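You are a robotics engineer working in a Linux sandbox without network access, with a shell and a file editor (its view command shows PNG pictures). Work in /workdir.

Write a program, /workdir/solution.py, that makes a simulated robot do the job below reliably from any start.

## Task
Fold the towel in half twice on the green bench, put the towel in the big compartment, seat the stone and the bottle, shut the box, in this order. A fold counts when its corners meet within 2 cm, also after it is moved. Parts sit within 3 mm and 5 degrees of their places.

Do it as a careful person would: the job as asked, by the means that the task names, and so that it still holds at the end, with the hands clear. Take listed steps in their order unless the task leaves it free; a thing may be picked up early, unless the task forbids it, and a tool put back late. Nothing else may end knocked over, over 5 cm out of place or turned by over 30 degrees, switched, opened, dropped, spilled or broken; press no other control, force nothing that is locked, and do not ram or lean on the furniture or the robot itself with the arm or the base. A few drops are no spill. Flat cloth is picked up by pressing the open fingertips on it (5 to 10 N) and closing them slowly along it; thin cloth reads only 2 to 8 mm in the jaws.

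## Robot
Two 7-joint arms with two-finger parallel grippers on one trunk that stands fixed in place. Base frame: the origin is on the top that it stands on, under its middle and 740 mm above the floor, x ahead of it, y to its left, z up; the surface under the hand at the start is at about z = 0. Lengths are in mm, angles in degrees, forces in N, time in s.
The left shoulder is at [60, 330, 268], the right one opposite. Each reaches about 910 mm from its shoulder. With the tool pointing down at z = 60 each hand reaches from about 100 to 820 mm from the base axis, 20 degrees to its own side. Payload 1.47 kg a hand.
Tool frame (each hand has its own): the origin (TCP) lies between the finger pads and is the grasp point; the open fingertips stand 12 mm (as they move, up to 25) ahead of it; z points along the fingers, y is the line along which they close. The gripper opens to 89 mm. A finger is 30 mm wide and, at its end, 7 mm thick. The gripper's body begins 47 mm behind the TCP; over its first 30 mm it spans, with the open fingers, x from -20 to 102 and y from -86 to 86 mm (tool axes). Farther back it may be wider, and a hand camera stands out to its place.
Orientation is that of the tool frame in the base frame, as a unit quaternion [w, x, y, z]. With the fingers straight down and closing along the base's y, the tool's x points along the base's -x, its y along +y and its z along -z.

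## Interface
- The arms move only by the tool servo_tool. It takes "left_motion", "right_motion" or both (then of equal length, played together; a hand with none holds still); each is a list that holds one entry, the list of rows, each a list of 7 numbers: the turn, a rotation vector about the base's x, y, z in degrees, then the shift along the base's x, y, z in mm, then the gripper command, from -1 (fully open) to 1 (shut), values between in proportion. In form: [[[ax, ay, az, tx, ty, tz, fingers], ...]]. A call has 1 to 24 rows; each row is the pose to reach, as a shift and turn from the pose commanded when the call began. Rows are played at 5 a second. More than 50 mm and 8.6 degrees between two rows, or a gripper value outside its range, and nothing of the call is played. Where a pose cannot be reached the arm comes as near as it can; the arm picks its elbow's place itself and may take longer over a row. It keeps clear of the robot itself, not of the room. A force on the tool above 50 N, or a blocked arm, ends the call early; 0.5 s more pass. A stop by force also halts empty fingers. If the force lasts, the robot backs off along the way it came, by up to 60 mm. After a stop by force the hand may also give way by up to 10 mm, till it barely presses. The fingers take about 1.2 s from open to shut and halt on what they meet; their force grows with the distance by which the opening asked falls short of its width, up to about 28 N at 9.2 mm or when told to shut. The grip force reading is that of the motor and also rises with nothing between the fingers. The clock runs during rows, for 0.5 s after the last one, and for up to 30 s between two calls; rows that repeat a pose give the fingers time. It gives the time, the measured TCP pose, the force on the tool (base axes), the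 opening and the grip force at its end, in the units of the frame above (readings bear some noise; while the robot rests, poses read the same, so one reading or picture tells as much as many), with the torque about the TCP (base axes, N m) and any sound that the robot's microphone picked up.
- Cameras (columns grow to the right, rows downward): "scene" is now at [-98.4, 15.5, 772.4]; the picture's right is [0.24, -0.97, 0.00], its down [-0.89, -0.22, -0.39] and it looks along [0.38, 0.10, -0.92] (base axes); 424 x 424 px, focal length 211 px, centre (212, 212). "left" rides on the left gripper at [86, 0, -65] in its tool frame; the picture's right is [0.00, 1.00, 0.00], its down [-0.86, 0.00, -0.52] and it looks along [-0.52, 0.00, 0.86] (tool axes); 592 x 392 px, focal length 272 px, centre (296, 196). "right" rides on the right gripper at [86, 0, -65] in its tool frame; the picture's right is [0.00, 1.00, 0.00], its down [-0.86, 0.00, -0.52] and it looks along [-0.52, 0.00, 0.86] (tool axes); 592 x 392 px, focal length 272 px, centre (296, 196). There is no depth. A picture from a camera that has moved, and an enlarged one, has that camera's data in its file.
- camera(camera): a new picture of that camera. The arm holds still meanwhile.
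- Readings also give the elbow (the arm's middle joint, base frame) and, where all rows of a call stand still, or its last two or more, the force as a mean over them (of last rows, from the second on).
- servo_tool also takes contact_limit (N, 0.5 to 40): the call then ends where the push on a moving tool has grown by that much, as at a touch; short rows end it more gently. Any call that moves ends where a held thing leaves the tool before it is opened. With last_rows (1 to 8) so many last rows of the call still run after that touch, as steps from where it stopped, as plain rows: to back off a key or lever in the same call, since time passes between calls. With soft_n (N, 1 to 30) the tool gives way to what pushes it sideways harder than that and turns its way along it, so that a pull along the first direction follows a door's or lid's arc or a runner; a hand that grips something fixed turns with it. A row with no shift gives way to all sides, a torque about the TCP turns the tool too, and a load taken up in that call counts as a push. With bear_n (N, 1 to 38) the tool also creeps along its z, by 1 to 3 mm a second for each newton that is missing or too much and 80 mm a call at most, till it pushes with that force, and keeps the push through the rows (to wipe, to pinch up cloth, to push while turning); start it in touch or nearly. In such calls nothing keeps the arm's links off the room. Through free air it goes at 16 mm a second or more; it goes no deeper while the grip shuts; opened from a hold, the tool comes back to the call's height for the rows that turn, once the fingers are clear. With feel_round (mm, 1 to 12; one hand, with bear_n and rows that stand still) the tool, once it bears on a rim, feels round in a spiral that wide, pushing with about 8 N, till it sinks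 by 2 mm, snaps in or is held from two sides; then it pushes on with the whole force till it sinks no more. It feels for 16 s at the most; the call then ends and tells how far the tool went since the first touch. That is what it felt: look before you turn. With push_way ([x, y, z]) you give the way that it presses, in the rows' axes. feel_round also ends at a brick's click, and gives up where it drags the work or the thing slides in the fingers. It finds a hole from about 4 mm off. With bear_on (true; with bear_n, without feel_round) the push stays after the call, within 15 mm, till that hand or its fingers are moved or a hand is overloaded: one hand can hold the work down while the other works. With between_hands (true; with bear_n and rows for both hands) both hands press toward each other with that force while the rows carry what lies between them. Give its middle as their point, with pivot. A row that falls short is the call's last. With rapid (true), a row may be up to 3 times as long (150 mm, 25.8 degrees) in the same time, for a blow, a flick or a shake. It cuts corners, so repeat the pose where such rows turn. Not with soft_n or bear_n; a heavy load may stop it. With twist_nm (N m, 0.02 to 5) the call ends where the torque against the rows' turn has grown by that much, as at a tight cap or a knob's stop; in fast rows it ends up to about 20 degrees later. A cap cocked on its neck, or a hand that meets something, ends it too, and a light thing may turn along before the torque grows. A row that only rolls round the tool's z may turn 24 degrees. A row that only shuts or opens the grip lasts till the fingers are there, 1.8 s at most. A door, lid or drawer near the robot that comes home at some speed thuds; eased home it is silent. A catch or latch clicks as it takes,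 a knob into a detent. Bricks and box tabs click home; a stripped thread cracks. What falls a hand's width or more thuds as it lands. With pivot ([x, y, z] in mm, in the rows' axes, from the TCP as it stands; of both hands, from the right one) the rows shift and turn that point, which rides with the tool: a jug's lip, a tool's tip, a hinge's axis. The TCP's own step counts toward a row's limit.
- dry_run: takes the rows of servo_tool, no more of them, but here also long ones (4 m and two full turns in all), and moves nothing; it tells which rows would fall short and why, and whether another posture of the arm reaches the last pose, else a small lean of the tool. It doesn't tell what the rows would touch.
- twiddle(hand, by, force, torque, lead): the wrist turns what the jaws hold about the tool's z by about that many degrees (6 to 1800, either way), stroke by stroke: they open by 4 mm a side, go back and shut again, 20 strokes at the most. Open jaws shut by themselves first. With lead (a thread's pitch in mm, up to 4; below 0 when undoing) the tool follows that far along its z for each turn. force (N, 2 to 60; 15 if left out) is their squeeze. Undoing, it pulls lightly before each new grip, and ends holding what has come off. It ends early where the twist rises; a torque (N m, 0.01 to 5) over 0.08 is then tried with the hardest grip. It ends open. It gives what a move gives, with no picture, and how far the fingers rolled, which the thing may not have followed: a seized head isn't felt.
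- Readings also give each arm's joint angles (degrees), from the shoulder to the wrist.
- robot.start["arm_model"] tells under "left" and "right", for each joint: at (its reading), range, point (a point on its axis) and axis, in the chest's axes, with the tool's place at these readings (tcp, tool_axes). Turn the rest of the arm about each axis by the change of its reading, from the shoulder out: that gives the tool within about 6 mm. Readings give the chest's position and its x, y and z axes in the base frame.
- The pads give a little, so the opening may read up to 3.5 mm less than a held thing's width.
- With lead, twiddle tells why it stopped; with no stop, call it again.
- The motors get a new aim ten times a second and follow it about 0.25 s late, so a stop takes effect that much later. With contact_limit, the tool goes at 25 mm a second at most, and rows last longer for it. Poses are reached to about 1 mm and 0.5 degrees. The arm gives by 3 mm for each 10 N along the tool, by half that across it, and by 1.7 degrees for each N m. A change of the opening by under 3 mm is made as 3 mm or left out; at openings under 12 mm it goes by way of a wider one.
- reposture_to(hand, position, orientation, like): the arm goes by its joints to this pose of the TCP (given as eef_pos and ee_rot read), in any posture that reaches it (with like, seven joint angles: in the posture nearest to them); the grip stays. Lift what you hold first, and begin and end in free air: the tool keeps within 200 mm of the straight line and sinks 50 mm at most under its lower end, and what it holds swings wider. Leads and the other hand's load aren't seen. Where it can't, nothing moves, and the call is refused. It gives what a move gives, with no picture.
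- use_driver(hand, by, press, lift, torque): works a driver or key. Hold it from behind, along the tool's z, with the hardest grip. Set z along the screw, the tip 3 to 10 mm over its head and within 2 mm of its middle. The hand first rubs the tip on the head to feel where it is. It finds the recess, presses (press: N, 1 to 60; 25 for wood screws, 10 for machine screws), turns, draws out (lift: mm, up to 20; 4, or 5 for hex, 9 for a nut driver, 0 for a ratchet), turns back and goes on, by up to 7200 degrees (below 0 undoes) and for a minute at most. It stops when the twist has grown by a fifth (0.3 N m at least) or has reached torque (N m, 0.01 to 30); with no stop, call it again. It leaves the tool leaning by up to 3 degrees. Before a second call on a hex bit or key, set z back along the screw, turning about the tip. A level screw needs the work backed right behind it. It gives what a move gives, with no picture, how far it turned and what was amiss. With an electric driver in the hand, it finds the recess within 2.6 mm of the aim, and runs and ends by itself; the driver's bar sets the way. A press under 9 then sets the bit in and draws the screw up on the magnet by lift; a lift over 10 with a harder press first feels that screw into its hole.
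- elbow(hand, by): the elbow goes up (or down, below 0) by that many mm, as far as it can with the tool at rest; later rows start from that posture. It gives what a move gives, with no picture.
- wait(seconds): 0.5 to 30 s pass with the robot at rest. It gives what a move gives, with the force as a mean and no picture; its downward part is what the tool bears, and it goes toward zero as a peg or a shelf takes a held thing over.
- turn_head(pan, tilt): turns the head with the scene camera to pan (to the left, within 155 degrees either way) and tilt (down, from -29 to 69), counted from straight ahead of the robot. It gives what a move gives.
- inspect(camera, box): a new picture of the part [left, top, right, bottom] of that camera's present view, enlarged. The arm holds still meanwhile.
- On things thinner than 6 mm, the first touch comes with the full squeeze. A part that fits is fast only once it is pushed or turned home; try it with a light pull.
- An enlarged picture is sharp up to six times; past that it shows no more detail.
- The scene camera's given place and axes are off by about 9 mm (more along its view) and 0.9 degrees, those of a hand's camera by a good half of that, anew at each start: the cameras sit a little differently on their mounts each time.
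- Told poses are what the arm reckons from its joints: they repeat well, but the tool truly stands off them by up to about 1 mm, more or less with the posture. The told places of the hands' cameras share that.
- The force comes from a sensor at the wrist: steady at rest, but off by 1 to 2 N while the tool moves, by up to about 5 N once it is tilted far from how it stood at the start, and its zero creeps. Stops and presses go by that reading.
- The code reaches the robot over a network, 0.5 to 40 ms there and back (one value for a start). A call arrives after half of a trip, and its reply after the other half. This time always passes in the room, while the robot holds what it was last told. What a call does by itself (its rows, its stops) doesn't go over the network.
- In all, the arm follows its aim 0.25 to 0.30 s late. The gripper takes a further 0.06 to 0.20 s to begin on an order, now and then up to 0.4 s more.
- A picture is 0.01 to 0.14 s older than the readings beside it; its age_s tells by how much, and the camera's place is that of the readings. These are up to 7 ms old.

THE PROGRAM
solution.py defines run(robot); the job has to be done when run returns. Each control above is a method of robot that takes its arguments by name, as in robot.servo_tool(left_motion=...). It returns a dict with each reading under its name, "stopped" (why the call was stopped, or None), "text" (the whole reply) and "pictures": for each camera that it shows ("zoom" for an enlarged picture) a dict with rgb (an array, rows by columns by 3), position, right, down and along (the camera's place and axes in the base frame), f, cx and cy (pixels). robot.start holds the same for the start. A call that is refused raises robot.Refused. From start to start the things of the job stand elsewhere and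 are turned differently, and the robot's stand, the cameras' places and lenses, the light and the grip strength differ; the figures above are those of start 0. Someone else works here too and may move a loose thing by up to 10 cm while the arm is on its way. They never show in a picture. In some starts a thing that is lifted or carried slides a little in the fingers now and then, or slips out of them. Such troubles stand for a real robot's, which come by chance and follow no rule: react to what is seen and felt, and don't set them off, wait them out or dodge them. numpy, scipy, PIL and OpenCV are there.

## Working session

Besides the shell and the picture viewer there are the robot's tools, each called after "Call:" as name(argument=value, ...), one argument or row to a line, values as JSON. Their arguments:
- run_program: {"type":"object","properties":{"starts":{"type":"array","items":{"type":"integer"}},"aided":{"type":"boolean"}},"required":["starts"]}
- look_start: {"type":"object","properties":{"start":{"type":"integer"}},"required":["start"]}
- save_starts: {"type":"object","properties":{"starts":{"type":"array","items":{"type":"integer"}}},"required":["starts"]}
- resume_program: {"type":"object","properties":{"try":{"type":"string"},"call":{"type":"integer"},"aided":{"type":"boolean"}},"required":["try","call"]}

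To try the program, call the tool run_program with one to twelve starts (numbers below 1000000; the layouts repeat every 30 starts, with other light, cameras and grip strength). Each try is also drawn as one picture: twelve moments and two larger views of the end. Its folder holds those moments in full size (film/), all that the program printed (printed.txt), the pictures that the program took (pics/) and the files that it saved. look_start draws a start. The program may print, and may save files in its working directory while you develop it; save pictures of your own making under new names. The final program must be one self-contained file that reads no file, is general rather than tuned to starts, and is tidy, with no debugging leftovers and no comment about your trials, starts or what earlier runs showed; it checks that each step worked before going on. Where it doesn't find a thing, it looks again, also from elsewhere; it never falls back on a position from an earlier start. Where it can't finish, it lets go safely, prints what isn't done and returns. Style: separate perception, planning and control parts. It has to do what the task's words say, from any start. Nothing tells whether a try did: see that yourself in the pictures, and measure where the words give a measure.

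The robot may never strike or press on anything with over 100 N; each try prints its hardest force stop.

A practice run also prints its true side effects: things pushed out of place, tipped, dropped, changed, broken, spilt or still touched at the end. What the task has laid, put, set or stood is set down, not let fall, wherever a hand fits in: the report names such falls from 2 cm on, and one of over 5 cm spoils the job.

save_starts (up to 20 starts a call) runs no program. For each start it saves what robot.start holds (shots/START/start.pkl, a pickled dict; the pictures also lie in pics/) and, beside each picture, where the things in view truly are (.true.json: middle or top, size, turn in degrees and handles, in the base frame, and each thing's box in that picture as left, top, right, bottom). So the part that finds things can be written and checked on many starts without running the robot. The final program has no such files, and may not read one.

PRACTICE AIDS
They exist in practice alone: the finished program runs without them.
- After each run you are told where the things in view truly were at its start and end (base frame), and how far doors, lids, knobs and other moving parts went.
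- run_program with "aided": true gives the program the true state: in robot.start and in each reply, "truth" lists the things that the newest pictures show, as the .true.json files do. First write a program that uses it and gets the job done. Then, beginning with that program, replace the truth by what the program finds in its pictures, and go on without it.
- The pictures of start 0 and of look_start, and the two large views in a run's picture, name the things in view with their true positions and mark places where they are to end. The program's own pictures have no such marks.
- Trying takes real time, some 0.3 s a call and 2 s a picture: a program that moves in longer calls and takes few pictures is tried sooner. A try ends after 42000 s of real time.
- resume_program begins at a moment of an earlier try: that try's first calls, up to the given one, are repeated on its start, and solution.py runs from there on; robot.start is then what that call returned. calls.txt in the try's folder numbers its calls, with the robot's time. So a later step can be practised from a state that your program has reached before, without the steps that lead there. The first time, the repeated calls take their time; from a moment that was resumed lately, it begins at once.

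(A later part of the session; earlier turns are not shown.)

Call:
run_program(
  starts=[19,4],
  aided=true,
)

```text
start 19: the program ran to its end; ended at 384 s after 158 calls; force stops 0; side effects: none; picture: runs/039_start19/film.png
truly, at the start (base frame, mm): towel middle [291.0, -171.0, 14.0], its own corners [[273.0, -173.0, 1.0], [237.0, -217.0, 13.0], [243.0, -240.0, 10.0], [372.0, -79.0, 1.0]], 30% lying open; green bench top [314.0, -164.0, 0.0], turned -87.0 degrees; cleaning kit box middle [255.0, -574.0, 31.0], turned -89.0 degrees; oilstone middle [37.0, 219.0, 13.0], turned 171.0 degrees; dropper bottle middle [377.0, -21.0, 23.0], turned -50.0 degrees; kit box lid middle [258.0, 199.0, 20.0], turned 176.0 degrees
truly, at the end (base frame, mm): towel middle [233.0, -554.0, 23.0], its own corners [[156.0, -624.0, 7.0], [201.0, -452.0, 15.0], [156.0, -641.0, 17.0], [173.0, -636.0, 14.0]], 30% lying open; green bench top [314.0, -164.0, 0.0], turned -87.0 degrees; big compartment top [224.0, -575.0, 6.0], turned -89.0 degrees; cleaning kit box middle [255.0, -574.0, 31.0], turned -89.0 degrees; oilstone middle [37.0, 219.0, 13.0], turned 171.0 degrees; dropper bottle middle [532.0, -574.0, 14.0], turned -85.0 degrees; kit box lid middle [258.0, 199.0, 20.0], turned 176.0 degrees
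DONE ['spread', 'spread', 'halve', 'quarter', 'stow']

start 4: the program ran to its end; ended at 253 s after 122 calls; force stops 0; side effects: none; picture: runs/039_start4/film.png
truly, at the start (base frame, mm): towel middle [258.0, -100.0, 17.0], its own corners [[274.0, -101.0, 1.0], [311.0, -44.0, 6.0], [302.0, -35.0, 6.0], [199.0, -192.0, 1.0]], 26% lying open; green bench top [172.0, -148.0, 0.0], turned 93.0 degrees; big compartment top [274.0, 177.0, 6.0], turned -132.0 degrees; cleaning kit box middle [297.0, 156.0, 31.0], turned -132.0 degrees; oilstone middle [435.0, -209.0, 13.0], turned 27.0 degrees; dropper bottle middle [230.0, -328.0, 23.0], turned -27.0 degrees; kit box lid middle [255.0, -597.0, 20.0], turned 80.0 degrees
truly, at the end (base frame, mm): towel middle [253.0, -142.0, 6.0], its own corners [[421.0, -78.0, 1.0], [129.0, -17.0, 1.0], [124.0, -215.0, 1.0], [364.0, -259.0, 6.0]], 63% lying open; green bench top [172.0, -148.0, 0.0], turned 93.0 degrees; big compartment top [274.0, 177.0, 6.0], turned -132.0 degrees; cleaning kit box middle [297.0, 156.0, 31.0], turned -132.0 degrees; oilstone middle [-18.0, -622.0, 13.0], turned 27.0 degrees; dropper bottle middle [-57.0, -521.0, 23.0], turned -28.0 degrees; kit box lid middle [255.0, -597.0, 20.0], turned 80.0 degrees
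DONE ['spread', 'out of reach', 'no clear way for the right arm', 'no clear way for the right arm', 'no clear way for the right arm', 'no clear way for the right arm', 'no clear way for the right arm']
```

```bash
cd /workdir && ls && ls src dev runs | head -150 && wc -l src/*
```

```text
dev
pics
runs
shots
solution.py
src
start0
dev:
__pycache__
bite.py
build.py
calib.py
calib2.py
calib3.py
calib4.py
cloth.py
colors.py
data
ed.py
fake.py
feas.py
heap.py
iklog.pkl
iktest.py
last.sh
lib.py
logs.sh
m.png
maps.png
maps.py
maps2.py
mont.py
p1.py
p2.py
rigid.py
sc1.py
space.py
survey.py
survey0.png
survey1.png
t1.py
t2.py
t3.py
t4.py
t5.py
t6.py
tail.py
towels.png
truth.py
tw0.py
tw1.py
tw2.py
views.py
x1.py
xl2.py
xlib.py

runs:
002_start1
003_start0
004_start0
005_start0
006_start4
007_start4
008_start0
009_start0
010_start7
011_start19
012_start19
013_start19
014_start19
015_start19
016_start19
017_start19
018_start19
019_start19
020_start19
021_start19
022_start19
023_start19
024_start19
025_start19
026_start19
027_start19
028_start19
029_start19
030_start19
031_start19
032_start19
033_start0
033_start13
033_start3
034_start0
034_start2
034_start4
034_start5
035_start1
035_start10
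035_start11
035_start12
035_start13
035_start14
035_start17
035_start19
035_start3
035_start6
035_start7
035_start8
036_start17
036_start19
037_start1
037_start10
037_start11
037_start13
037_start17
037_start19
037_start7
037_start8
038_start0
038_start1
038_start11
038_start14
038_start16
038_start17
038_start18
038_start2
038_start5
038_start7
038_start8
038_start9
039_start19
039_start4

src:
a_head.py
b_view.py
c_edges.py
d_towel.py
e_arm.py
f_route.py
g_parts.py
g_strokes.py
h_control.py
i_parts.py
j_folder.py
   237 src/a_head.py
   103 src/b_view.py
   285 src/c_edges.py
    92 src/d_towel.py
   146 src/e_arm.py
    97 src/f_route.py
   142 src/g_parts.py
   410 src/g_strokes.py
   306 src/h_control.py
   191 src/i_parts.py
   162 src/j_folder.py
  2171 total
```

```bash
cd /workdir && cat src/a_head.py src/b_view.py
```

```text
"""Fold the towel twice, pack the cleaning kit and shut its box.

Lengths are in mm and angles in degrees, in the robot's base frame, unless a name says otherwise.
The file has four parts: perception (pictures to poses), planning (poses to motions),
control (motions to robot calls) and the job, which ties them together step by step.
"""
import copy
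import itertools
from dataclasses import dataclass, field, replace
from functools import cached_property

import cv2
import numpy as np
from scipy import ndimage
from scipy.optimize import least_squares
from scipy.spatial.transform import Rotation

HANDS = ("left", "right")
UP = np.array([0.0, 0.0, 1.0])
FULL_OPENING = 89.0


class Trouble(Exception):
    """A step did not work out; the caller may look again and retry."""


# ======================================================================================
# Geometry shared by all parts
# ======================================================================================

def other(hand):
    return HANDS[hand == "left"]


def unit(vector):
    vector = np.asarray(vector, float)
    return vector / np.maximum(np.linalg.norm(vector, axis=-1, keepdims=True), 1e-9)


def norm(vector):
    return np.linalg.norm(vector, axis=-1)


def heading(vector):
    vector = np.asarray(vector, float)
    return np.degrees(np.arctan2(vector[..., 1], vector[..., 0]))


def direction(angle):
    angle = np.radians(angle)
    return np.stack([np.cos(angle), np.sin(angle)], -1)


def left_of(vector):
    vector = np.asarray(vector, float)
    return np.stack([-vector[..., 1], vector[..., 0]], -1)


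def wrap(angle, period=360.0):
    return (angle + period / 2) % period - period / 2


def at_height(xy, z):
    xy = np.asarray(xy, float)[..., :2]
    return np.concatenate([xy, np.broadcast_to(z, xy.shape[:-1])[..., None]], -1)


def turn(axis, angle):
    """Rotation matrices about the axis 0, 1 or 2, for one angle or an array of angles."""
    angle = np.radians(angle)
    i, j = (axis + 1) % 3, (axis + 2) % 3
    matrix = np.zeros(np.shape(angle) + (3, 3))
    matrix[..., axis, axis] = 1.0
    matrix[..., i, i] = matrix[..., j, j] = np.cos(angle)
    matrix[..., j, i] = np.sin(angle)
    matrix[..., i, j] = -matrix[..., j, i]
    return matrix


def turn_vector(matrix):
    return Rotation.from_matrix(matrix).as_rotvec(degrees=True)


def turn_matrix(vector):
    return Rotation.from_rotvec(vector, degrees=True).as_matrix()


FINGERS_DOWN = np.diag([-1.0, 1.0, -1.0])


def tool_axes(yaw, pitch=0.0, roll=0.0):
    """Fingers down with the camera on the side opposite to `yaw`; a positive pitch leans the wrist that way too."""
    return turn(2, yaw) @ turn(0, roll) @ turn(1, pitch) @ FINGERS_DOWN


def tip_length(opening):
    """How far the fingertips stand ahead of the tool's origin; the fingers swing on links of 55 mm."""
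    return np.sqrt(55.0 ** 2 - (opening / 2 - 9.0) ** 2) - 30.0


@dataclass
class Pose:
    point: np.ndarray
    axes: np.ndarray

    def shifted(self, shift):
        return Pose(self.point + shift, self.axes)

    def at(self, z):
        return Pose(at_height(self.point, z), self.axes)

    def outward(self, local):
        return self.point + np.asarray(local, float) @ self.axes.T

    def inward(self, points):
        return (np.asarray(points, float) - self.point) @ self.axes

    def then(self, local):
        return Pose(self.point + (self.axes @ local.point[..., None])[..., 0], self.axes @ local.axes)

    def __getitem__(self, index):
        return Pose(self.point[index], self.axes[index])

    def inverse(self):
        return Pose(-self.point @ self.axes, self.axes.T)


@dataclass
class Rect:
    """An upright prism on the bench: a rectangle with its first side along `yaw`, grown all round by `rim`."""
    centre: np.ndarray
    yaw: float
    size: tuple
    height: float = 0.0
    rim: float = 0.0

    def outward(self, local):
        local = np.asarray(local, float)
        along = direction(self.yaw)
        return self.centre + local[..., :1] * along + local[..., 1:2] * left_of(along)

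    def inward(self, points):
        along = direction(self.yaw)
        return (np.asarray(points, float)[..., :2] - self.centre) @ np.stack([along, left_of(along)], 1)

    def corners(self):
        return self.outward(np.array([[1, 1], [-1, 1], [-1, -1], [1, -1]]) * (np.array(self.size) / 2 + self.rim))

    def lattice(self, spacing):
        steps = [np.linspace(-side / 2, side / 2, int(side / spacing) + 2) for side in self.size]
        return self.outward(np.stack(np.meshgrid(*steps), -1).reshape(-1, 2))

    def distance(self, points):
        """Signed distance from the outline, negative inside."""
        along, across = np.moveaxis(np.abs(self.inward(points)) - np.array(self.size) / 2, -1, 0)
        return np.sqrt(along.clip(0) ** 2 + across.clip(0) ** 2) + np.maximum(along, across).clip(max=0) - self.rim


def disc(centre, radius, height=0.0):
    return Rect(np.asarray(centre, float)[:2], 0.0, (0.0, 0.0), height, radius)


def bounding_rect(points, height=0.0):
    centre, size, yaw = cv2.minAreaRect(np.asarray(points, np.float32)[:, :2].copy())
    if size[0] < size[1]:
        size, yaw = size[::-1], yaw + 90
    return Rect(np.array(centre), yaw, size, height)


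def cuboid(length, width, low, high):
    return np.array(list(itertools.product((-length / 2, length / 2), (-width / 2, width / 2), (low, high))))


def drum(radius, low, high):
    return np.concatenate([at_height(radius * direction(np.arange(0, 360, 15)), z) for z in (low, high)])


# ======================================================================================
# The things of the job and the fixed parts of the robot
# ======================================================================================

BOTTLE_BODY, BOTTLE_CAP = drum(13.9, 0, 30.5), drum(6.9, 35, 44.3)
HULLS = {"box": cuboid(202, 264, 0, 62), "shut box": cuboid(202, 264, 0, 67), "lid": cuboid(202, 264, 6, 11),
         "stone": cuboid(75, 25, 0, 25), "bottle": np.r_[BOTTLE_BODY, BOTTLE_CAP]}
KNOB = drum(15, 11, 39)
BOX_WALL, BOX_FLOOR, INSERT_TOP = 7.0, 6.0, 20.0
COMPARTMENT = Rect(np.array([0.0, -31.0]), 0.0, (188.0, 188.0))
SEATS = {"stone": (37.6, 88.15, 8.0), "bottle": (-50.05, 89.9, 8.0), "lid": (0.0, 0.0, 56.0)}
POCKETS = {"stone": cuboid(76.6, 26.4, 12, 12) + SEATS["stone"], "bottle": drum(14.8, 12, 12) + SEATS["bottle"]}
TOWEL_SIDE = 305.0
SHOULDER = {"left": np.array([60.0, 330.0, 268.0]), "right": np.array([60.0, -330.0, 268.0])}
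FEET = [disc((x, side * 330), radius, height) for x, radius, height in ((60, 63, 14), (60, 50, 268), (-15, 25, 60))
        for side in (1, -1)] + [disc((0, 0), 46, 100)]


@dataclass
class Thing:
    """A rigid thing; its pose is that of the middle of its underside."""
    name: str
    pose: Pose

    @property
    def upright(self):
        return self.pose.axes[2, 2] > 0.9

    @property
    def yaw(self):
        return float(heading(self.pose.axes[:, 0 if self.upright else 2]))

    @property
    def prism(self):
        points = self.pose.outward(np.r_[HULLS[self.name], KNOB] if self.name == "lid" else HULLS[self.name])
        return bounding_rect(points, points[:, 2].max())

    @property
    def centre(self):
        return self.prism.centre

    @property
    def floor(self):
        """The height of what it rests on."""
        return self.pose.point[2] - (0.0 if self.upright else 14.0)

    @property
    def skin(self):
        """Points all over its top and its underside."""
        low = self.pose.outward(HULLS[self.name])[:, 2].min()
        return np.concatenate([at_height(self.prism.lattice(45), z) for z in (low, self.prism.height)])


def standing(xy, yaw, z=0.0):
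    return Pose(at_height(xy, z), turn(2, yaw))


def lying(xy, yaw, z=0.0):
    """The pose of the bottle on its side, with its middle over `xy` and its cap towards `yaw`."""
    return Pose(at_height(xy - 22.5 * direction(yaw), z + 14.0), turn(2, yaw) @ turn(1, 90))


# ======================================================================================
# Perception: cameras and colours
# ======================================================================================

class View:
    """One picture with its camera. `mount` corrects the told camera pose: a shift and a turn in its own axes."""

    def __init__(self, picture, mount, bench_tint=None):
        self.rgb = np.asarray(picture["rgb"], np.float32)
        self.linear = self.rgb ** 2 / 255
        self.greenness = self.linear[..., 1] - self.linear[..., 0]
        self.focal = float(picture["f"])
        self.middle = np.array([picture["cx"], picture["cy"]], float) - 0.5
        axes = np.array([picture["right"], picture["down"], picture["along"]], float).T
        self.told = Pose(np.array(picture["position"], float), Rotation.from_matrix(axes).as_matrix())
        self.pose = self.told.then(Pose(mount[:3], turn_matrix(mount[3:])))
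        logs = np.log(cv2.GaussianBlur(self.rgb, (0, 0), 0.6) + 4.0)
        colours = np.stack([logs[..., 0] - logs[..., 1], logs[..., 1] - logs[..., 2], logs.mean(-1)], -1)
        self.bench_tint = self._bench_tint(colours, bench_tint)
        self.colours = colours - self.bench_tint

    @staticmethod
    def _bench_tint(colours, earlier):
        green = (colours[..., 0] < -0.15) & (colours[..., 1] > 0.08) & (colours[..., 1] < 0.45) & (colours[..., 2] > 3.5)
        if green.mean() > 0.03:
            return np.median(colours[green], axis=0)
        return np.array([-0.28, 0.27, 4.6], np.float32) if earlier is None else earlier

    def mounted(self, mount):
        view = copy.copy(self)
        view.pose = self.told.then(Pose(mount[:3], turn_matrix(mount[3:])))
        return view

    def project(self, points):
        local = self.pose.inward(points)
        depth = np.where(local[..., 2:] > 1.0, local[..., 2:], 1e-3)
        return self.middle + self.focal * local[..., :2] / depth

    def rays(self, pixels):
        flat = (np.asarray(pixels, float) - self.middle) / self.focal
        return unit(np.concatenate([flat, np.ones(flat.shape[:-1] + (1,))], -1) @ self.pose.axes.T)

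    def on_plane(self, pixels, z):
        rays = self.rays(pixels)
        return self.pose.point + rays * (z - self.pose.point[2]) / np.minimum(rays[..., 2:], -1e-3)

    def holds(self, pixels, border=1.0):
        size = np.array(self.rgb.shape[1::-1]) - 1
        return ((pixels >= border) & (pixels <= size - border)).all(-1)

    def sample(self, image, pixels, outside=0.0):
        pixels = np.clip(pixels, -1e4, 1e4).astype(np.float32)
        sheet = pixels.reshape(-1, pixels.shape[-2], 2)
        values = cv2.remap(np.asarray(image, np.float32), sheet, None, cv2.INTER_LINEAR,
                           borderMode=cv2.BORDER_CONSTANT, borderValue=(outside,) * 3)
        return values.reshape(pixels.shape[:-1] + np.shape(image)[2:])

    def pixel_size(self, point):
        return self.pose.inward(point)[..., 2] / self.focal

    def material(self, name):
        """Mask of a material, told by its colour against that of the bench top."""
        red, yellow, light = np.moveaxis(self.colours, -1, 0)
        if name == "bench":
            return (red < 0.14) & (np.abs(yellow) < 0.2)
        if name == "towel":
            return (red > 0.42) & (yellow < -0.04 + 0.1 * (red - 0.9).clip(0)) & (light > -1.7)
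        if name == "wood":
            return (red > 0.3) & (red < 0.62) & (yellow > -0.02) & (light > -1.0)
        if name == "stone":
            return (red > 0.58) & (yellow > 0.09) & (light > -1.2)
        if name == "dark":
            return (light < -0.75) & (red > 0.1) & (red < 0.7)
        if name == "finger":
            return ndimage.binary_opening((red > 0.1) & (red < 0.45) & (light < -0.3), iterations=3)
        if name == "grey":
            return (red > 0.14) & (red < 0.42) & (yellow < -0.1)
        return (red > 0.14) & (red < 0.44) & (yellow < 0.03) & (light > -0.1)


class Grid:
    """Square cells on a level plane, for looking at the bench from straight above."""

    def __init__(self, centre, half_size, cell):
        self.cell = cell
        self.origin = np.asarray(centre, float)[:2] - half_size
        counts = np.ceil(2 * np.broadcast_to(half_size, 2) / cell).astype(int) + 1
        self.points = self.place(np.stack(np.meshgrid(np.arange(counts[0]), np.arange(counts[1])), -1))

    def place(self, cells):
        return self.origin + np.asarray(cells, float) * self.cell

    def cells(self, points):
        return (np.asarray(points, float)[..., :2] - self.origin) / self.cell

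    def show(self, view, image, z, outside=0.0):
        return view.sample(image, view.project(at_height(self.points, z)), outside)

    def read(self, image, points, outside=0.0):
        cells = self.cells(points)
        return ndimage.map_coordinates(np.asarray(image, float), [cells[..., 1], cells[..., 0]], order=1, cval=outside)
```

```bash
cd /workdir && cat src/d_towel.py src/e_arm.py src/f_route.py
```

```text
# ======================================================================================
# Perception: the towel
# ======================================================================================

def crossing(first, second):
    """Where the straight lines through two runs of points meet."""
    (a, u), (b, v) = ((points.mean(0), np.linalg.svd(points - points.mean(0))[2][0]) for points in (first, second))
    return a + u * np.linalg.lstsq(np.stack([u, -v], 1), b - a, rcond=None)[0][0]


@dataclass
class Corner:
    """A corner of the towel's outline; `merit` is near 1 if it looks like one of the cloth's own, lying flat."""
    index: int
    point: np.ndarray
    inward: float
    merit: float


class Towel:
    """The towel as some views show it from above. Its outline runs anticlockwise with a point every millimetre."""

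    def __init__(self, views, bench):
        self.grid = grid = Grid(bench.centre, np.ptp(bench.corners(), axis=0) / 2, 1.25)
        self.bare, cover = (np.any([grid.show(view, view.material(name), 1.5) > 0.5 for view in views], axis=0)
                            for name in ("bench", "towel"))
        cover = ndimage.binary_opening(cover & ~self.bare & (bench.distance(grid.points) < -8), iterations=2)
        contours = cv2.findContours(ndimage.binary_dilation(cover).astype(np.uint8), cv2.RETR_EXTERNAL, cv2.CHAIN_APPROX_NONE)[0]
        self.area = max(map(cv2.contourArea, contours), default=0.0) * grid.cell ** 2
        if self.area < 3000:
            raise Trouble("the towel is not in view")
        points = ndimage.gaussian_filter1d(grid.place(max(contours, key=cv2.contourArea)[::-1, 0]), 1.5, axis=0, mode="wrap")
        lengths = np.r_[0, np.cumsum(norm(np.diff(points, axis=0)))]
        self.outline = np.stack([np.interp(np.arange(0, lengths[-1]), lengths, values) for values in points.T], -1)
        self.prism = bounding_rect(self.outline, 50.0)
        shading = ndimage.gaussian_filter(np.log(grid.show(views[0], views[0].rgb[..., 0], 1.5) + 8), 1.6)
        self.even = np.hypot(*np.gradient(shading)) < 0.012 * grid.cell
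        every = np.arange(len(self.outline))
        self.free = grid.read(self.bare, self.outline - 4 * direction(self.inward(every, 4))) > 0.5

    def at(self, index):
        return self.outline[np.asarray(index, int) % len(self.outline)]

    def inward(self, index, reach=15):
        return heading(left_of(self.at(index + reach) - self.at(index - reach)))

    def bend(self, index, reach):
        return wrap(self.inward(index + reach // 2 + 2, reach // 2) - self.inward(index - reach // 2 - 2, reach // 2))

    def straight_run(self, index, way):
        """How far the outline runs straight from a corner on, forwards (way 1) or backwards (-1)."""
        for length in range(20, 320, 5):
            points = self.at(index + way * np.arange(5, length))
            if np.abs((points - points[0]) @ left_of(unit(points[-1] - points[0]))).max() > 1.2 + length / 70:
                break
        return length - 5

    def smooth_run(self, index, way):
        """How far the outline runs from a corner on before it has a kink, as where an edge dives under a fold."""
        lengths = np.arange(25, 320)
        return int(lengths[(np.abs(self.bend(index + way * lengths, 10)) > 33) | (lengths == 319)][0])

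    @cached_property
    def corners(self):
        bends = self.bend(np.arange(len(self.outline)), 16)
        corners = []
        for index in np.flatnonzero((bends > 45) & (bends == ndimage.maximum_filter1d(bends, 31, mode="wrap"))):
            runs = [self.straight_run(index, way) for way in (-1, 1)]
            legs = [self.at(index + way * np.arange(5, min(run, 45))) for way, run in zip((-1, 1), runs)]
            point, ways = crossing(*legs), [unit(leg[-1] - leg[0]) for leg in legs]
            patch = np.array([point + a * ways[0] + b * ways[1] for a in range(9, 50, 5) for b in range(9, 60 - a, 5)])
            faults = [(np.degrees(np.arccos(ways[0] @ ways[1])) - 90) / 14, max(norm(point - self.at(index)) - 3, 0) / 6,
                      1 - self.grid.read(self.even, patch).mean(), *(max(1 - run / 70, 0) for run in runs),
                      3 * (1 - self.free.take(index + np.arange(-30, 31), mode="wrap").mean())]
            corners.append(Corner(index, point, heading(sum(ways)), 1 / (1 + np.square(faults).sum())))
        return sorted(corners, key=lambda corner: -corner.merit)

    def corner_near(self, point, inward, reach):
        """The corner that lies near a point and opens about that way, or None."""
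        return next((corner for corner in self.corners if corner.merit > 0.1
                     and norm(corner.point - point) < reach and abs(wrap(corner.inward - inward)) < 30), None)

    def is_seen_by(self, view):
        """Whether a later view still shows the outline where it was."""
        index = np.flatnonzero(self.free)
        shift = 8 * direction(self.inward(index))
        inner, outer = (view.project(at_height(self.at(index) + side * shift, 1.5)) for side in (1, -1))
        towel, bench = view.material("towel"), view.material("bench")
        right = (view.sample(towel, inner) * view.sample(bench, outer)).sum()
        return right > 0.7 * view.sample(bench, inner).sum()


# ======================================================================================
# Planning: the arms and the room
# ======================================================================================

JOINT_SIGNS = {"left": np.array([-1, 1, -1, 1, -1, 1, -1]), "right": np.ones(7)}
JOINT_LOW = np.array([-175, -116, -175, -3, -175, -95, -175])
JOINT_HIGH = np.array([175, 118, 175, 181, 175, 178, 175])
LINKS = np.array([[0, 0, 0], [0, 0, 0], [52.5, 0, 293], [-77.5, 0, 342.5], [0, 0, 0], [-76, 0, 97], [0, 0, 150]])
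# Spheres round the links: joint, place in that joint's axes, radius.
ARM_SPHERES = [(1, (0, 55, 0), 55), (1, (0, -55, 0), 55), (1, (0, 0, 100), 80), (1, (0, 0, 200), 58),
               (2, (52, 50, 293), 50), (2, (52, -50, 293), 50), (2, (15, 0, 260), 58),
               (3, (-77, 0, 60), 58), (3, (-77, 0, 150), 48), (3, (-77, 0, 240), 55),
               (5, (0, 35, 0), 44), (5, (0, -35, 0), 44), (5, (-76, 0, 0), 42), (5, (-76, 0, 60), 42),
               (6, (0, 14, 30), 40), (6, (0, -14, 30), 40), (6, (0, 25, 76), 29), (6, (0, -25, 76), 29),
               (6, (-86, 0, 85), 22), (6, (42, 0, 53), 22), (6, (0, 0, 125), 20), (6, (0, 0, 158), 17)]
SPHERE_JOINTS = np.array([sphere[0] for sphere in ARM_SPHERES])
SPHERE_PLACES = np.array([sphere[1] for sphere in ARM_SPHERES], float)
SPHERE_RADII = np.array([sphere[2] for sphere in ARM_SPHERES], float)
WRIST_SPHERES = slice(9, 16)
# The fixed parts of the robot, as upright or leaning rods: foot, head, radius.
POSTS = [((60, 330, 0), (60, 330, 268), 50), ((60, -330, 0), (60, -330, 268), 50),
         ((0, 0, 0), (0, 0, 30), 46), ((0, 0, 60), (-162, 0, 730), 24)]


def gripper_points(opening):
    """Points on the skin of the fingers, their linkage, the gripper's body and its camera, in tool axes."""
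    tip, half = tip_length(opening), opening / 2
    side = [(14, half + 6, tip), (15, half + 12.5, tip - 10), (15, half + 12.5, tip - 28), (15, half + 15, tip - 45),
            (12, half + 30, tip - 54), (12, 50 + 0.4 * opening, -38), (26, 50, -47), (26, 0, -47)]
    points = [(x * sx, y * sy, z) for x, y, z in side for sx in (-1, 0, 1) for sy in (-1, 1)]
    points += [(x, y, -49) for x in (70, 102) for y in (-16, 16)]
    return np.stack([np.stack(np.broadcast_arrays(*point, tip)[:3], -1) for point in points], -2)


def arm_chain(hand, joints):
    """Origins and axes of the seven joints, and the tool's pose, for any array of postures."""
    joints = np.asarray(joints, float)
    origin, frame = np.broadcast_to(SHOULDER[hand], joints.shape[:-1] + (3,)), np.eye(3)
    origins, frames = [], []
    for index in range(7):
        frame = frame @ turn(2 - index % 2, joints[..., index])
        origins.append(origin)
        frames.append(frame)
        origin = origin + frame @ LINKS[index]
    return np.stack(origins, -2), np.stack(frames, -3), Pose(origin, frame * [-1, -1, 1])


def arm_spheres(hand, joints):
    origins, frames, _ = arm_chain(hand, joints)
    return origins[..., SPHERE_JOINTS, :] + (frames[..., SPHERE_JOINTS, :, :] @ SPHERE_PLACES[..., None])[..., 0]


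def upright_posture(hand, pose):
    """Joint angles with the elbow straight up for any array of poses; NaN where the arm is too short."""
    point = np.asarray(pose.point, float)
    ahead = np.broadcast_to(pose.axes[..., 2], point.shape)
    flange = point - 247.0 * ahead - SHOULDER[hand]
    upper, lower = norm(LINKS[2]), norm(LINKS[3])
    forearm = outward = unit(flange * [1, 1, 0])
    with np.errstate(invalid="ignore"):
        for last in [False] * 13 + [True]:
            offset = unit(forearm - ahead * (forearm * ahead).sum(-1, keepdims=True))
            wrist = flange - offset * np.where((offset * outward).sum(-1, keepdims=True) > -0.3, 76.0, -76.0)
            span = norm(wrist)
            cosines = np.stack([(upper ** 2 + span ** 2 - lower ** 2) / (2 * upper * span),
                                (lower ** 2 + span ** 2 - upper ** 2) / (2 * lower * span)])
            bends = np.degrees(np.arccos(cosines if last else cosines.clip(-1, 1)))
            slope = np.degrees(np.arctan2(norm(wrist[..., :2]), wrist[..., 2]))
            swing, lift, reach = heading(wrist), slope - bends[0] - 10.16, slope + bends[1] + 12.75
            frame = turn(2, swing) @ turn(1, reach)
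            forearm = frame[..., 2]
        rest = np.swapaxes(frame, -1, -2) @ (pose.axes * [-1, -1, 1])
        bent = np.sign((offset * (flange - wrist)).sum(-1, keepdims=True))
        joints = np.stack([swing, lift, 0 * swing, reach - lift, heading(bent * rest[..., 2]),
                           bent[..., 0] * np.degrees(np.arccos(rest[..., 2, 2].clip(-1, 1))),
                           heading(bent * rest[..., 2, :] * [-1, 1, 1])], -1)
        return np.where(norm(arm_chain(hand, joints)[2].point - point)[..., None] < 1.0, joints, np.nan)


def follow(hand, joints, poses):
    """The postures that the arm goes through along rows: it moves its joints as little as it can."""
    joints, postures = np.array(joints, float), []
    for pose in poses:
        for _ in range(3):
            origins, frames, tool = arm_chain(hand, joints)
            axes = np.array([frames[index][:, 2 - index % 2] for index in range(7)])
            jacobian = np.vstack([np.cross(axes, tool.point - origins).T / 1000, axes.T])
            error = np.r_[(pose.point - tool.point) / 1000, np.radians(turn_vector(pose.axes @ tool.axes.T))]
            step = jacobian.T @ np.linalg.solve(jacobian @ jacobian.T + 1e-5 * np.eye(6), error)
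            joints = joints + np.degrees(step.clip(-0.3, 0.3))
        reached = norm(arm_chain(hand, joints)[2].point - pose.point) < 3.0
        postures.append(joints if reached else joints * np.nan)
    return np.array(postures)


def joint_slack(joints):
    return np.nan_to_num(np.minimum(joints - JOINT_LOW, JOINT_HIGH - joints).min(-1), nan=-90.0)


def arms_gap(joints):
    left, right = (arm_spheres(hand, joints[hand]) for hand in HANDS)
    squares = (left ** 2).sum(-1)[..., None] + (right ** 2).sum(-1)[..., None, :] - 2 * left @ np.swapaxes(right, -1, -2)
    gaps = np.sqrt(np.abs(squares)) - (SPHERE_RADII[:, None] + SPHERE_RADII)
    return np.nan_to_num(gaps.min((-1, -2)), nan=-99.0)


def room_gap(hand, joints, walls):
    """Least distance of the arm from the walls (point, inward normal) and from the robot's fixed parts."""
    spheres = arm_spheres(hand, joints)
    gaps = [((spheres[..., :2] - point) @ normal - SPHERE_RADII).min(-1) for point, normal in walls]
    for foot, head, radius in POSTS:
        rod = np.subtract(head, foot)
        own = norm(np.subtract(head, SHOULDER[hand])) < 1
        chosen = SPHERE_JOINTS >= 5 if own else SPHERE_JOINTS >= 0
        offsets = spheres[..., chosen, :] - foot
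        along = (offsets @ rod / (rod @ rod)).clip(0, 1)[..., None]
        gaps.append((norm(offsets - along * rod) - radius - SPHERE_RADII[chosen]).min(-1))
    return np.nan_to_num(np.min(gaps, axis=0), nan=-99.0)


def reach_slack(joints):
    """How much farther the arm could stretch."""
    return np.nan_to_num(649.0 * (1 - np.cos(np.radians(joints[..., 3] - 22.9) / 2)) - 3.0, nan=-99.0)


def things_gap(pose, local_points, prisms):
    """Least distance from the prisms of points that ride with the tool."""
    points = pose.point[..., None, :] + local_points @ np.swapaxes(pose.axes, -1, -2)
    gap = np.full(points.shape[:-2], 999.0)
    for prism in prisms:
        gap = np.minimum(gap, np.maximum(prism.distance(points), points[..., 2] - prism.height).min(-1))
    return np.nan_to_num(gap, nan=-99.0)


def straight(start, goal, step=45.0, count=None):
    """Poses on the straight way from `start` (left out) to `goal`."""
    shift, twist = goal.point - start.point, turn_vector(goal.axes @ start.axes.T)
    count = count or int(max(1, np.ceil(norm(shift) / step), np.ceil(norm(twist) / 8.0)))
    return [Pose(start.point + shift * part, turn_matrix(twist * part) @ start.axes)
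            for part in np.arange(1, count + 1) / count]


def stack(poses):
    return Pose(np.array([pose.point for pose in poses]), np.array([pose.axes for pose in poses]))


@dataclass
class Room:
    """What the arms have to keep clear of: walls as (point, inward normal), named prisms, refused (hand, joints)."""
    bench: Rect
    walls: list
    prisms: dict
    refused: list = field(default_factory=list)

    def without(self, *names):
        return replace(self, prisms={name: prism for name, prism in self.prisms.items() if name not in names})

    def with_open_box(self):
        """The same room with the four walls of the box in place of its whole body."""
        box = self.prisms["box"]
        length, width = box.size
        sides = [((end * (length - BOX_WALL) / 2, 0), (BOX_WALL, width)) for end in (-1, 1)]
        sides += [((0, end * (width - BOX_WALL) / 2), (length, BOX_WALL)) for end in (-1, 1)]
        walls = {index: Rect(box.outward(middle), box.yaw, size, box.height) for index, (middle, size) in enumerate(sides)}
        return replace(self, prisms={**self.without("box").prisms, **walls})

    def clearance(self, points):
        """How far points on the bench lie from its edge and from all that stands on it."""
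        return np.min([-self.bench.distance(points)] + [prism.distance(points) for prism in [*self.prisms.values(), *FEET]], 0)


def posture_gap(hand, joints, room, other_joints, opening=FULL_OPENING, load=None):
    """Least distance of a travelling arm from everything; `load` has points of a held thing, in tool axes."""
    tool = arm_chain(hand, joints)[2]
    prisms = [*room.prisms.values(), *FEET, disc((0, 0), 2000.0, HULLS["box"][:, 2].max())]
    gaps = [room_gap(hand, joints, room.walls), things_gap(tool, gripper_points(opening), prisms),
            arms_gap({hand: joints, other(hand): other_joints})]
    if load is not None:
        walls = [Rect(point - 500 * normal, heading(normal), (1000, 4000), 2000.0) for point, normal in room.walls]
        gaps.append(things_gap(tool, load, prisms + walls + [disc((-30, 0), 50, 500)]))
        points = tool.point[..., None, :] + load[::2] @ np.swapaxes(tool.axes, -1, -2)
        for arm, posture, last in ((hand, joints, 3), (other(hand), other_joints, 6)):
            distances = norm(points[..., None, :] - arm_spheres(arm, posture)[..., None, SPHERE_JOINTS <= last, :])
            gaps.append((distances - SPHERE_RADII[SPHERE_JOINTS <= last]).min((-1, -2)))
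    return np.min(gaps, axis=0)


def posture_margin(hand, joints, room, opening=FULL_OPENING):
    """How far a posture is from those that the robot cannot or will not take beside the resting other arm."""
    spheres = arm_spheres(hand, joints)[..., WRIST_SPHERES, :]
    margins = [3 * (joint_slack(joints) - 3), reach_slack(joints), room_gap(hand, joints, room.walls) - 13,
               things_gap(arm_chain(hand, joints)[2], gripper_points(opening), FEET[2:4]) - 21,
               arms_gap({hand: joints, other(hand): resting_posture(other(hand))}) - 32, 3 * (joints[..., 5] - 6)]
    for prism in [*room.prisms.values(), disc((0, 0), 2000.0)]:
        gaps = np.maximum(prism.distance(spheres), spheres[..., 2] - prism.height) - SPHERE_RADII[WRIST_SPHERES]
        margins.append(3 * gaps.min(-1))
    margins += [3 * (np.abs(joints - posture).max(-1) - 12) for arm, posture in room.refused if arm == hand]
    return np.nan_to_num(np.min(margins, axis=0), nan=-99.0)


def tucked_posture(hand, swing, radius, height, wrist):
    point = at_height(SHOULDER[hand][:2] + radius * direction(swing), height)
    joints = upright_posture(hand, Pose(point, tool_axes(swing + 180)))
    joints[[0, 6]] = swing, wrist
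    return joints


def leg_is_plain(hand, postures):
    """Whether the tool stays so near its straight line that the arm takes this leg as it is."""
    points = arm_chain(hand, postures)[2].point
    line = points[-1] - points[0]
    along = ((points - points[0]) @ line / max(line @ line, 1.0)).clip(0, 1)[:, None]
    sag = min(points[0, 2], points[-1, 2]) - points[:, 2].min()
    return norm(points - points[0] - along * line).max() < 160.0 and sag < 35.0


def find_route(hand, start, goal, gap_of, room):
    """Postures to pass on the way to `goal` so that `gap_of` stays wide, or None."""
    wanted = min(35.0, gap_of(start) - 3.0, gap_of(goal) - 3.0)
    routes = [[]]
    for parts in ([0.5], [0.0], [1.0], [0.0, 1.0], [0.25, 0.75], [0.0, 0.5, 1.0], [0.0, 0.33, 0.67, 1.0]):
        for radius, height in itertools.product((430, 340, 260, 210), (180, 300, 420)):
            between = [start + (goal - start) * part for part in parts]
            routes.append([tucked_posture(hand, joints[0], radius, height, joints[6]) for joints in between])
    routes = [[start, *route, goal] for route in routes]
    best, best_gap = None, min(8.0, wanted)
    for route in sorted(routes, key=lambda route: (np.abs(np.diff(route, axis=0)).max(1) + 35).sum()):
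        legs = [np.linspace(a, b, int(np.abs(b - a)[:6].max() / 3 + abs(b[6] - a[6]) / 12) + 3)
                for a, b in zip(route, route[1:])]
        gap = gap_of(np.concatenate(legs)).min()
        if gap > best_gap - 1e-6 and all(leg_is_plain(hand, leg) for leg in legs) and all(
                posture_margin(hand, posture, room) > 0 for posture in route[1:-1]):
            best, best_gap = route[1:], gap
            if gap >= wanted:
                break
    return best


def resting_posture(hand):
    side = 1 if hand == "left" else -1
    return tucked_posture(hand, side * 55.0, 320.0, 260.0, 0.0)
```

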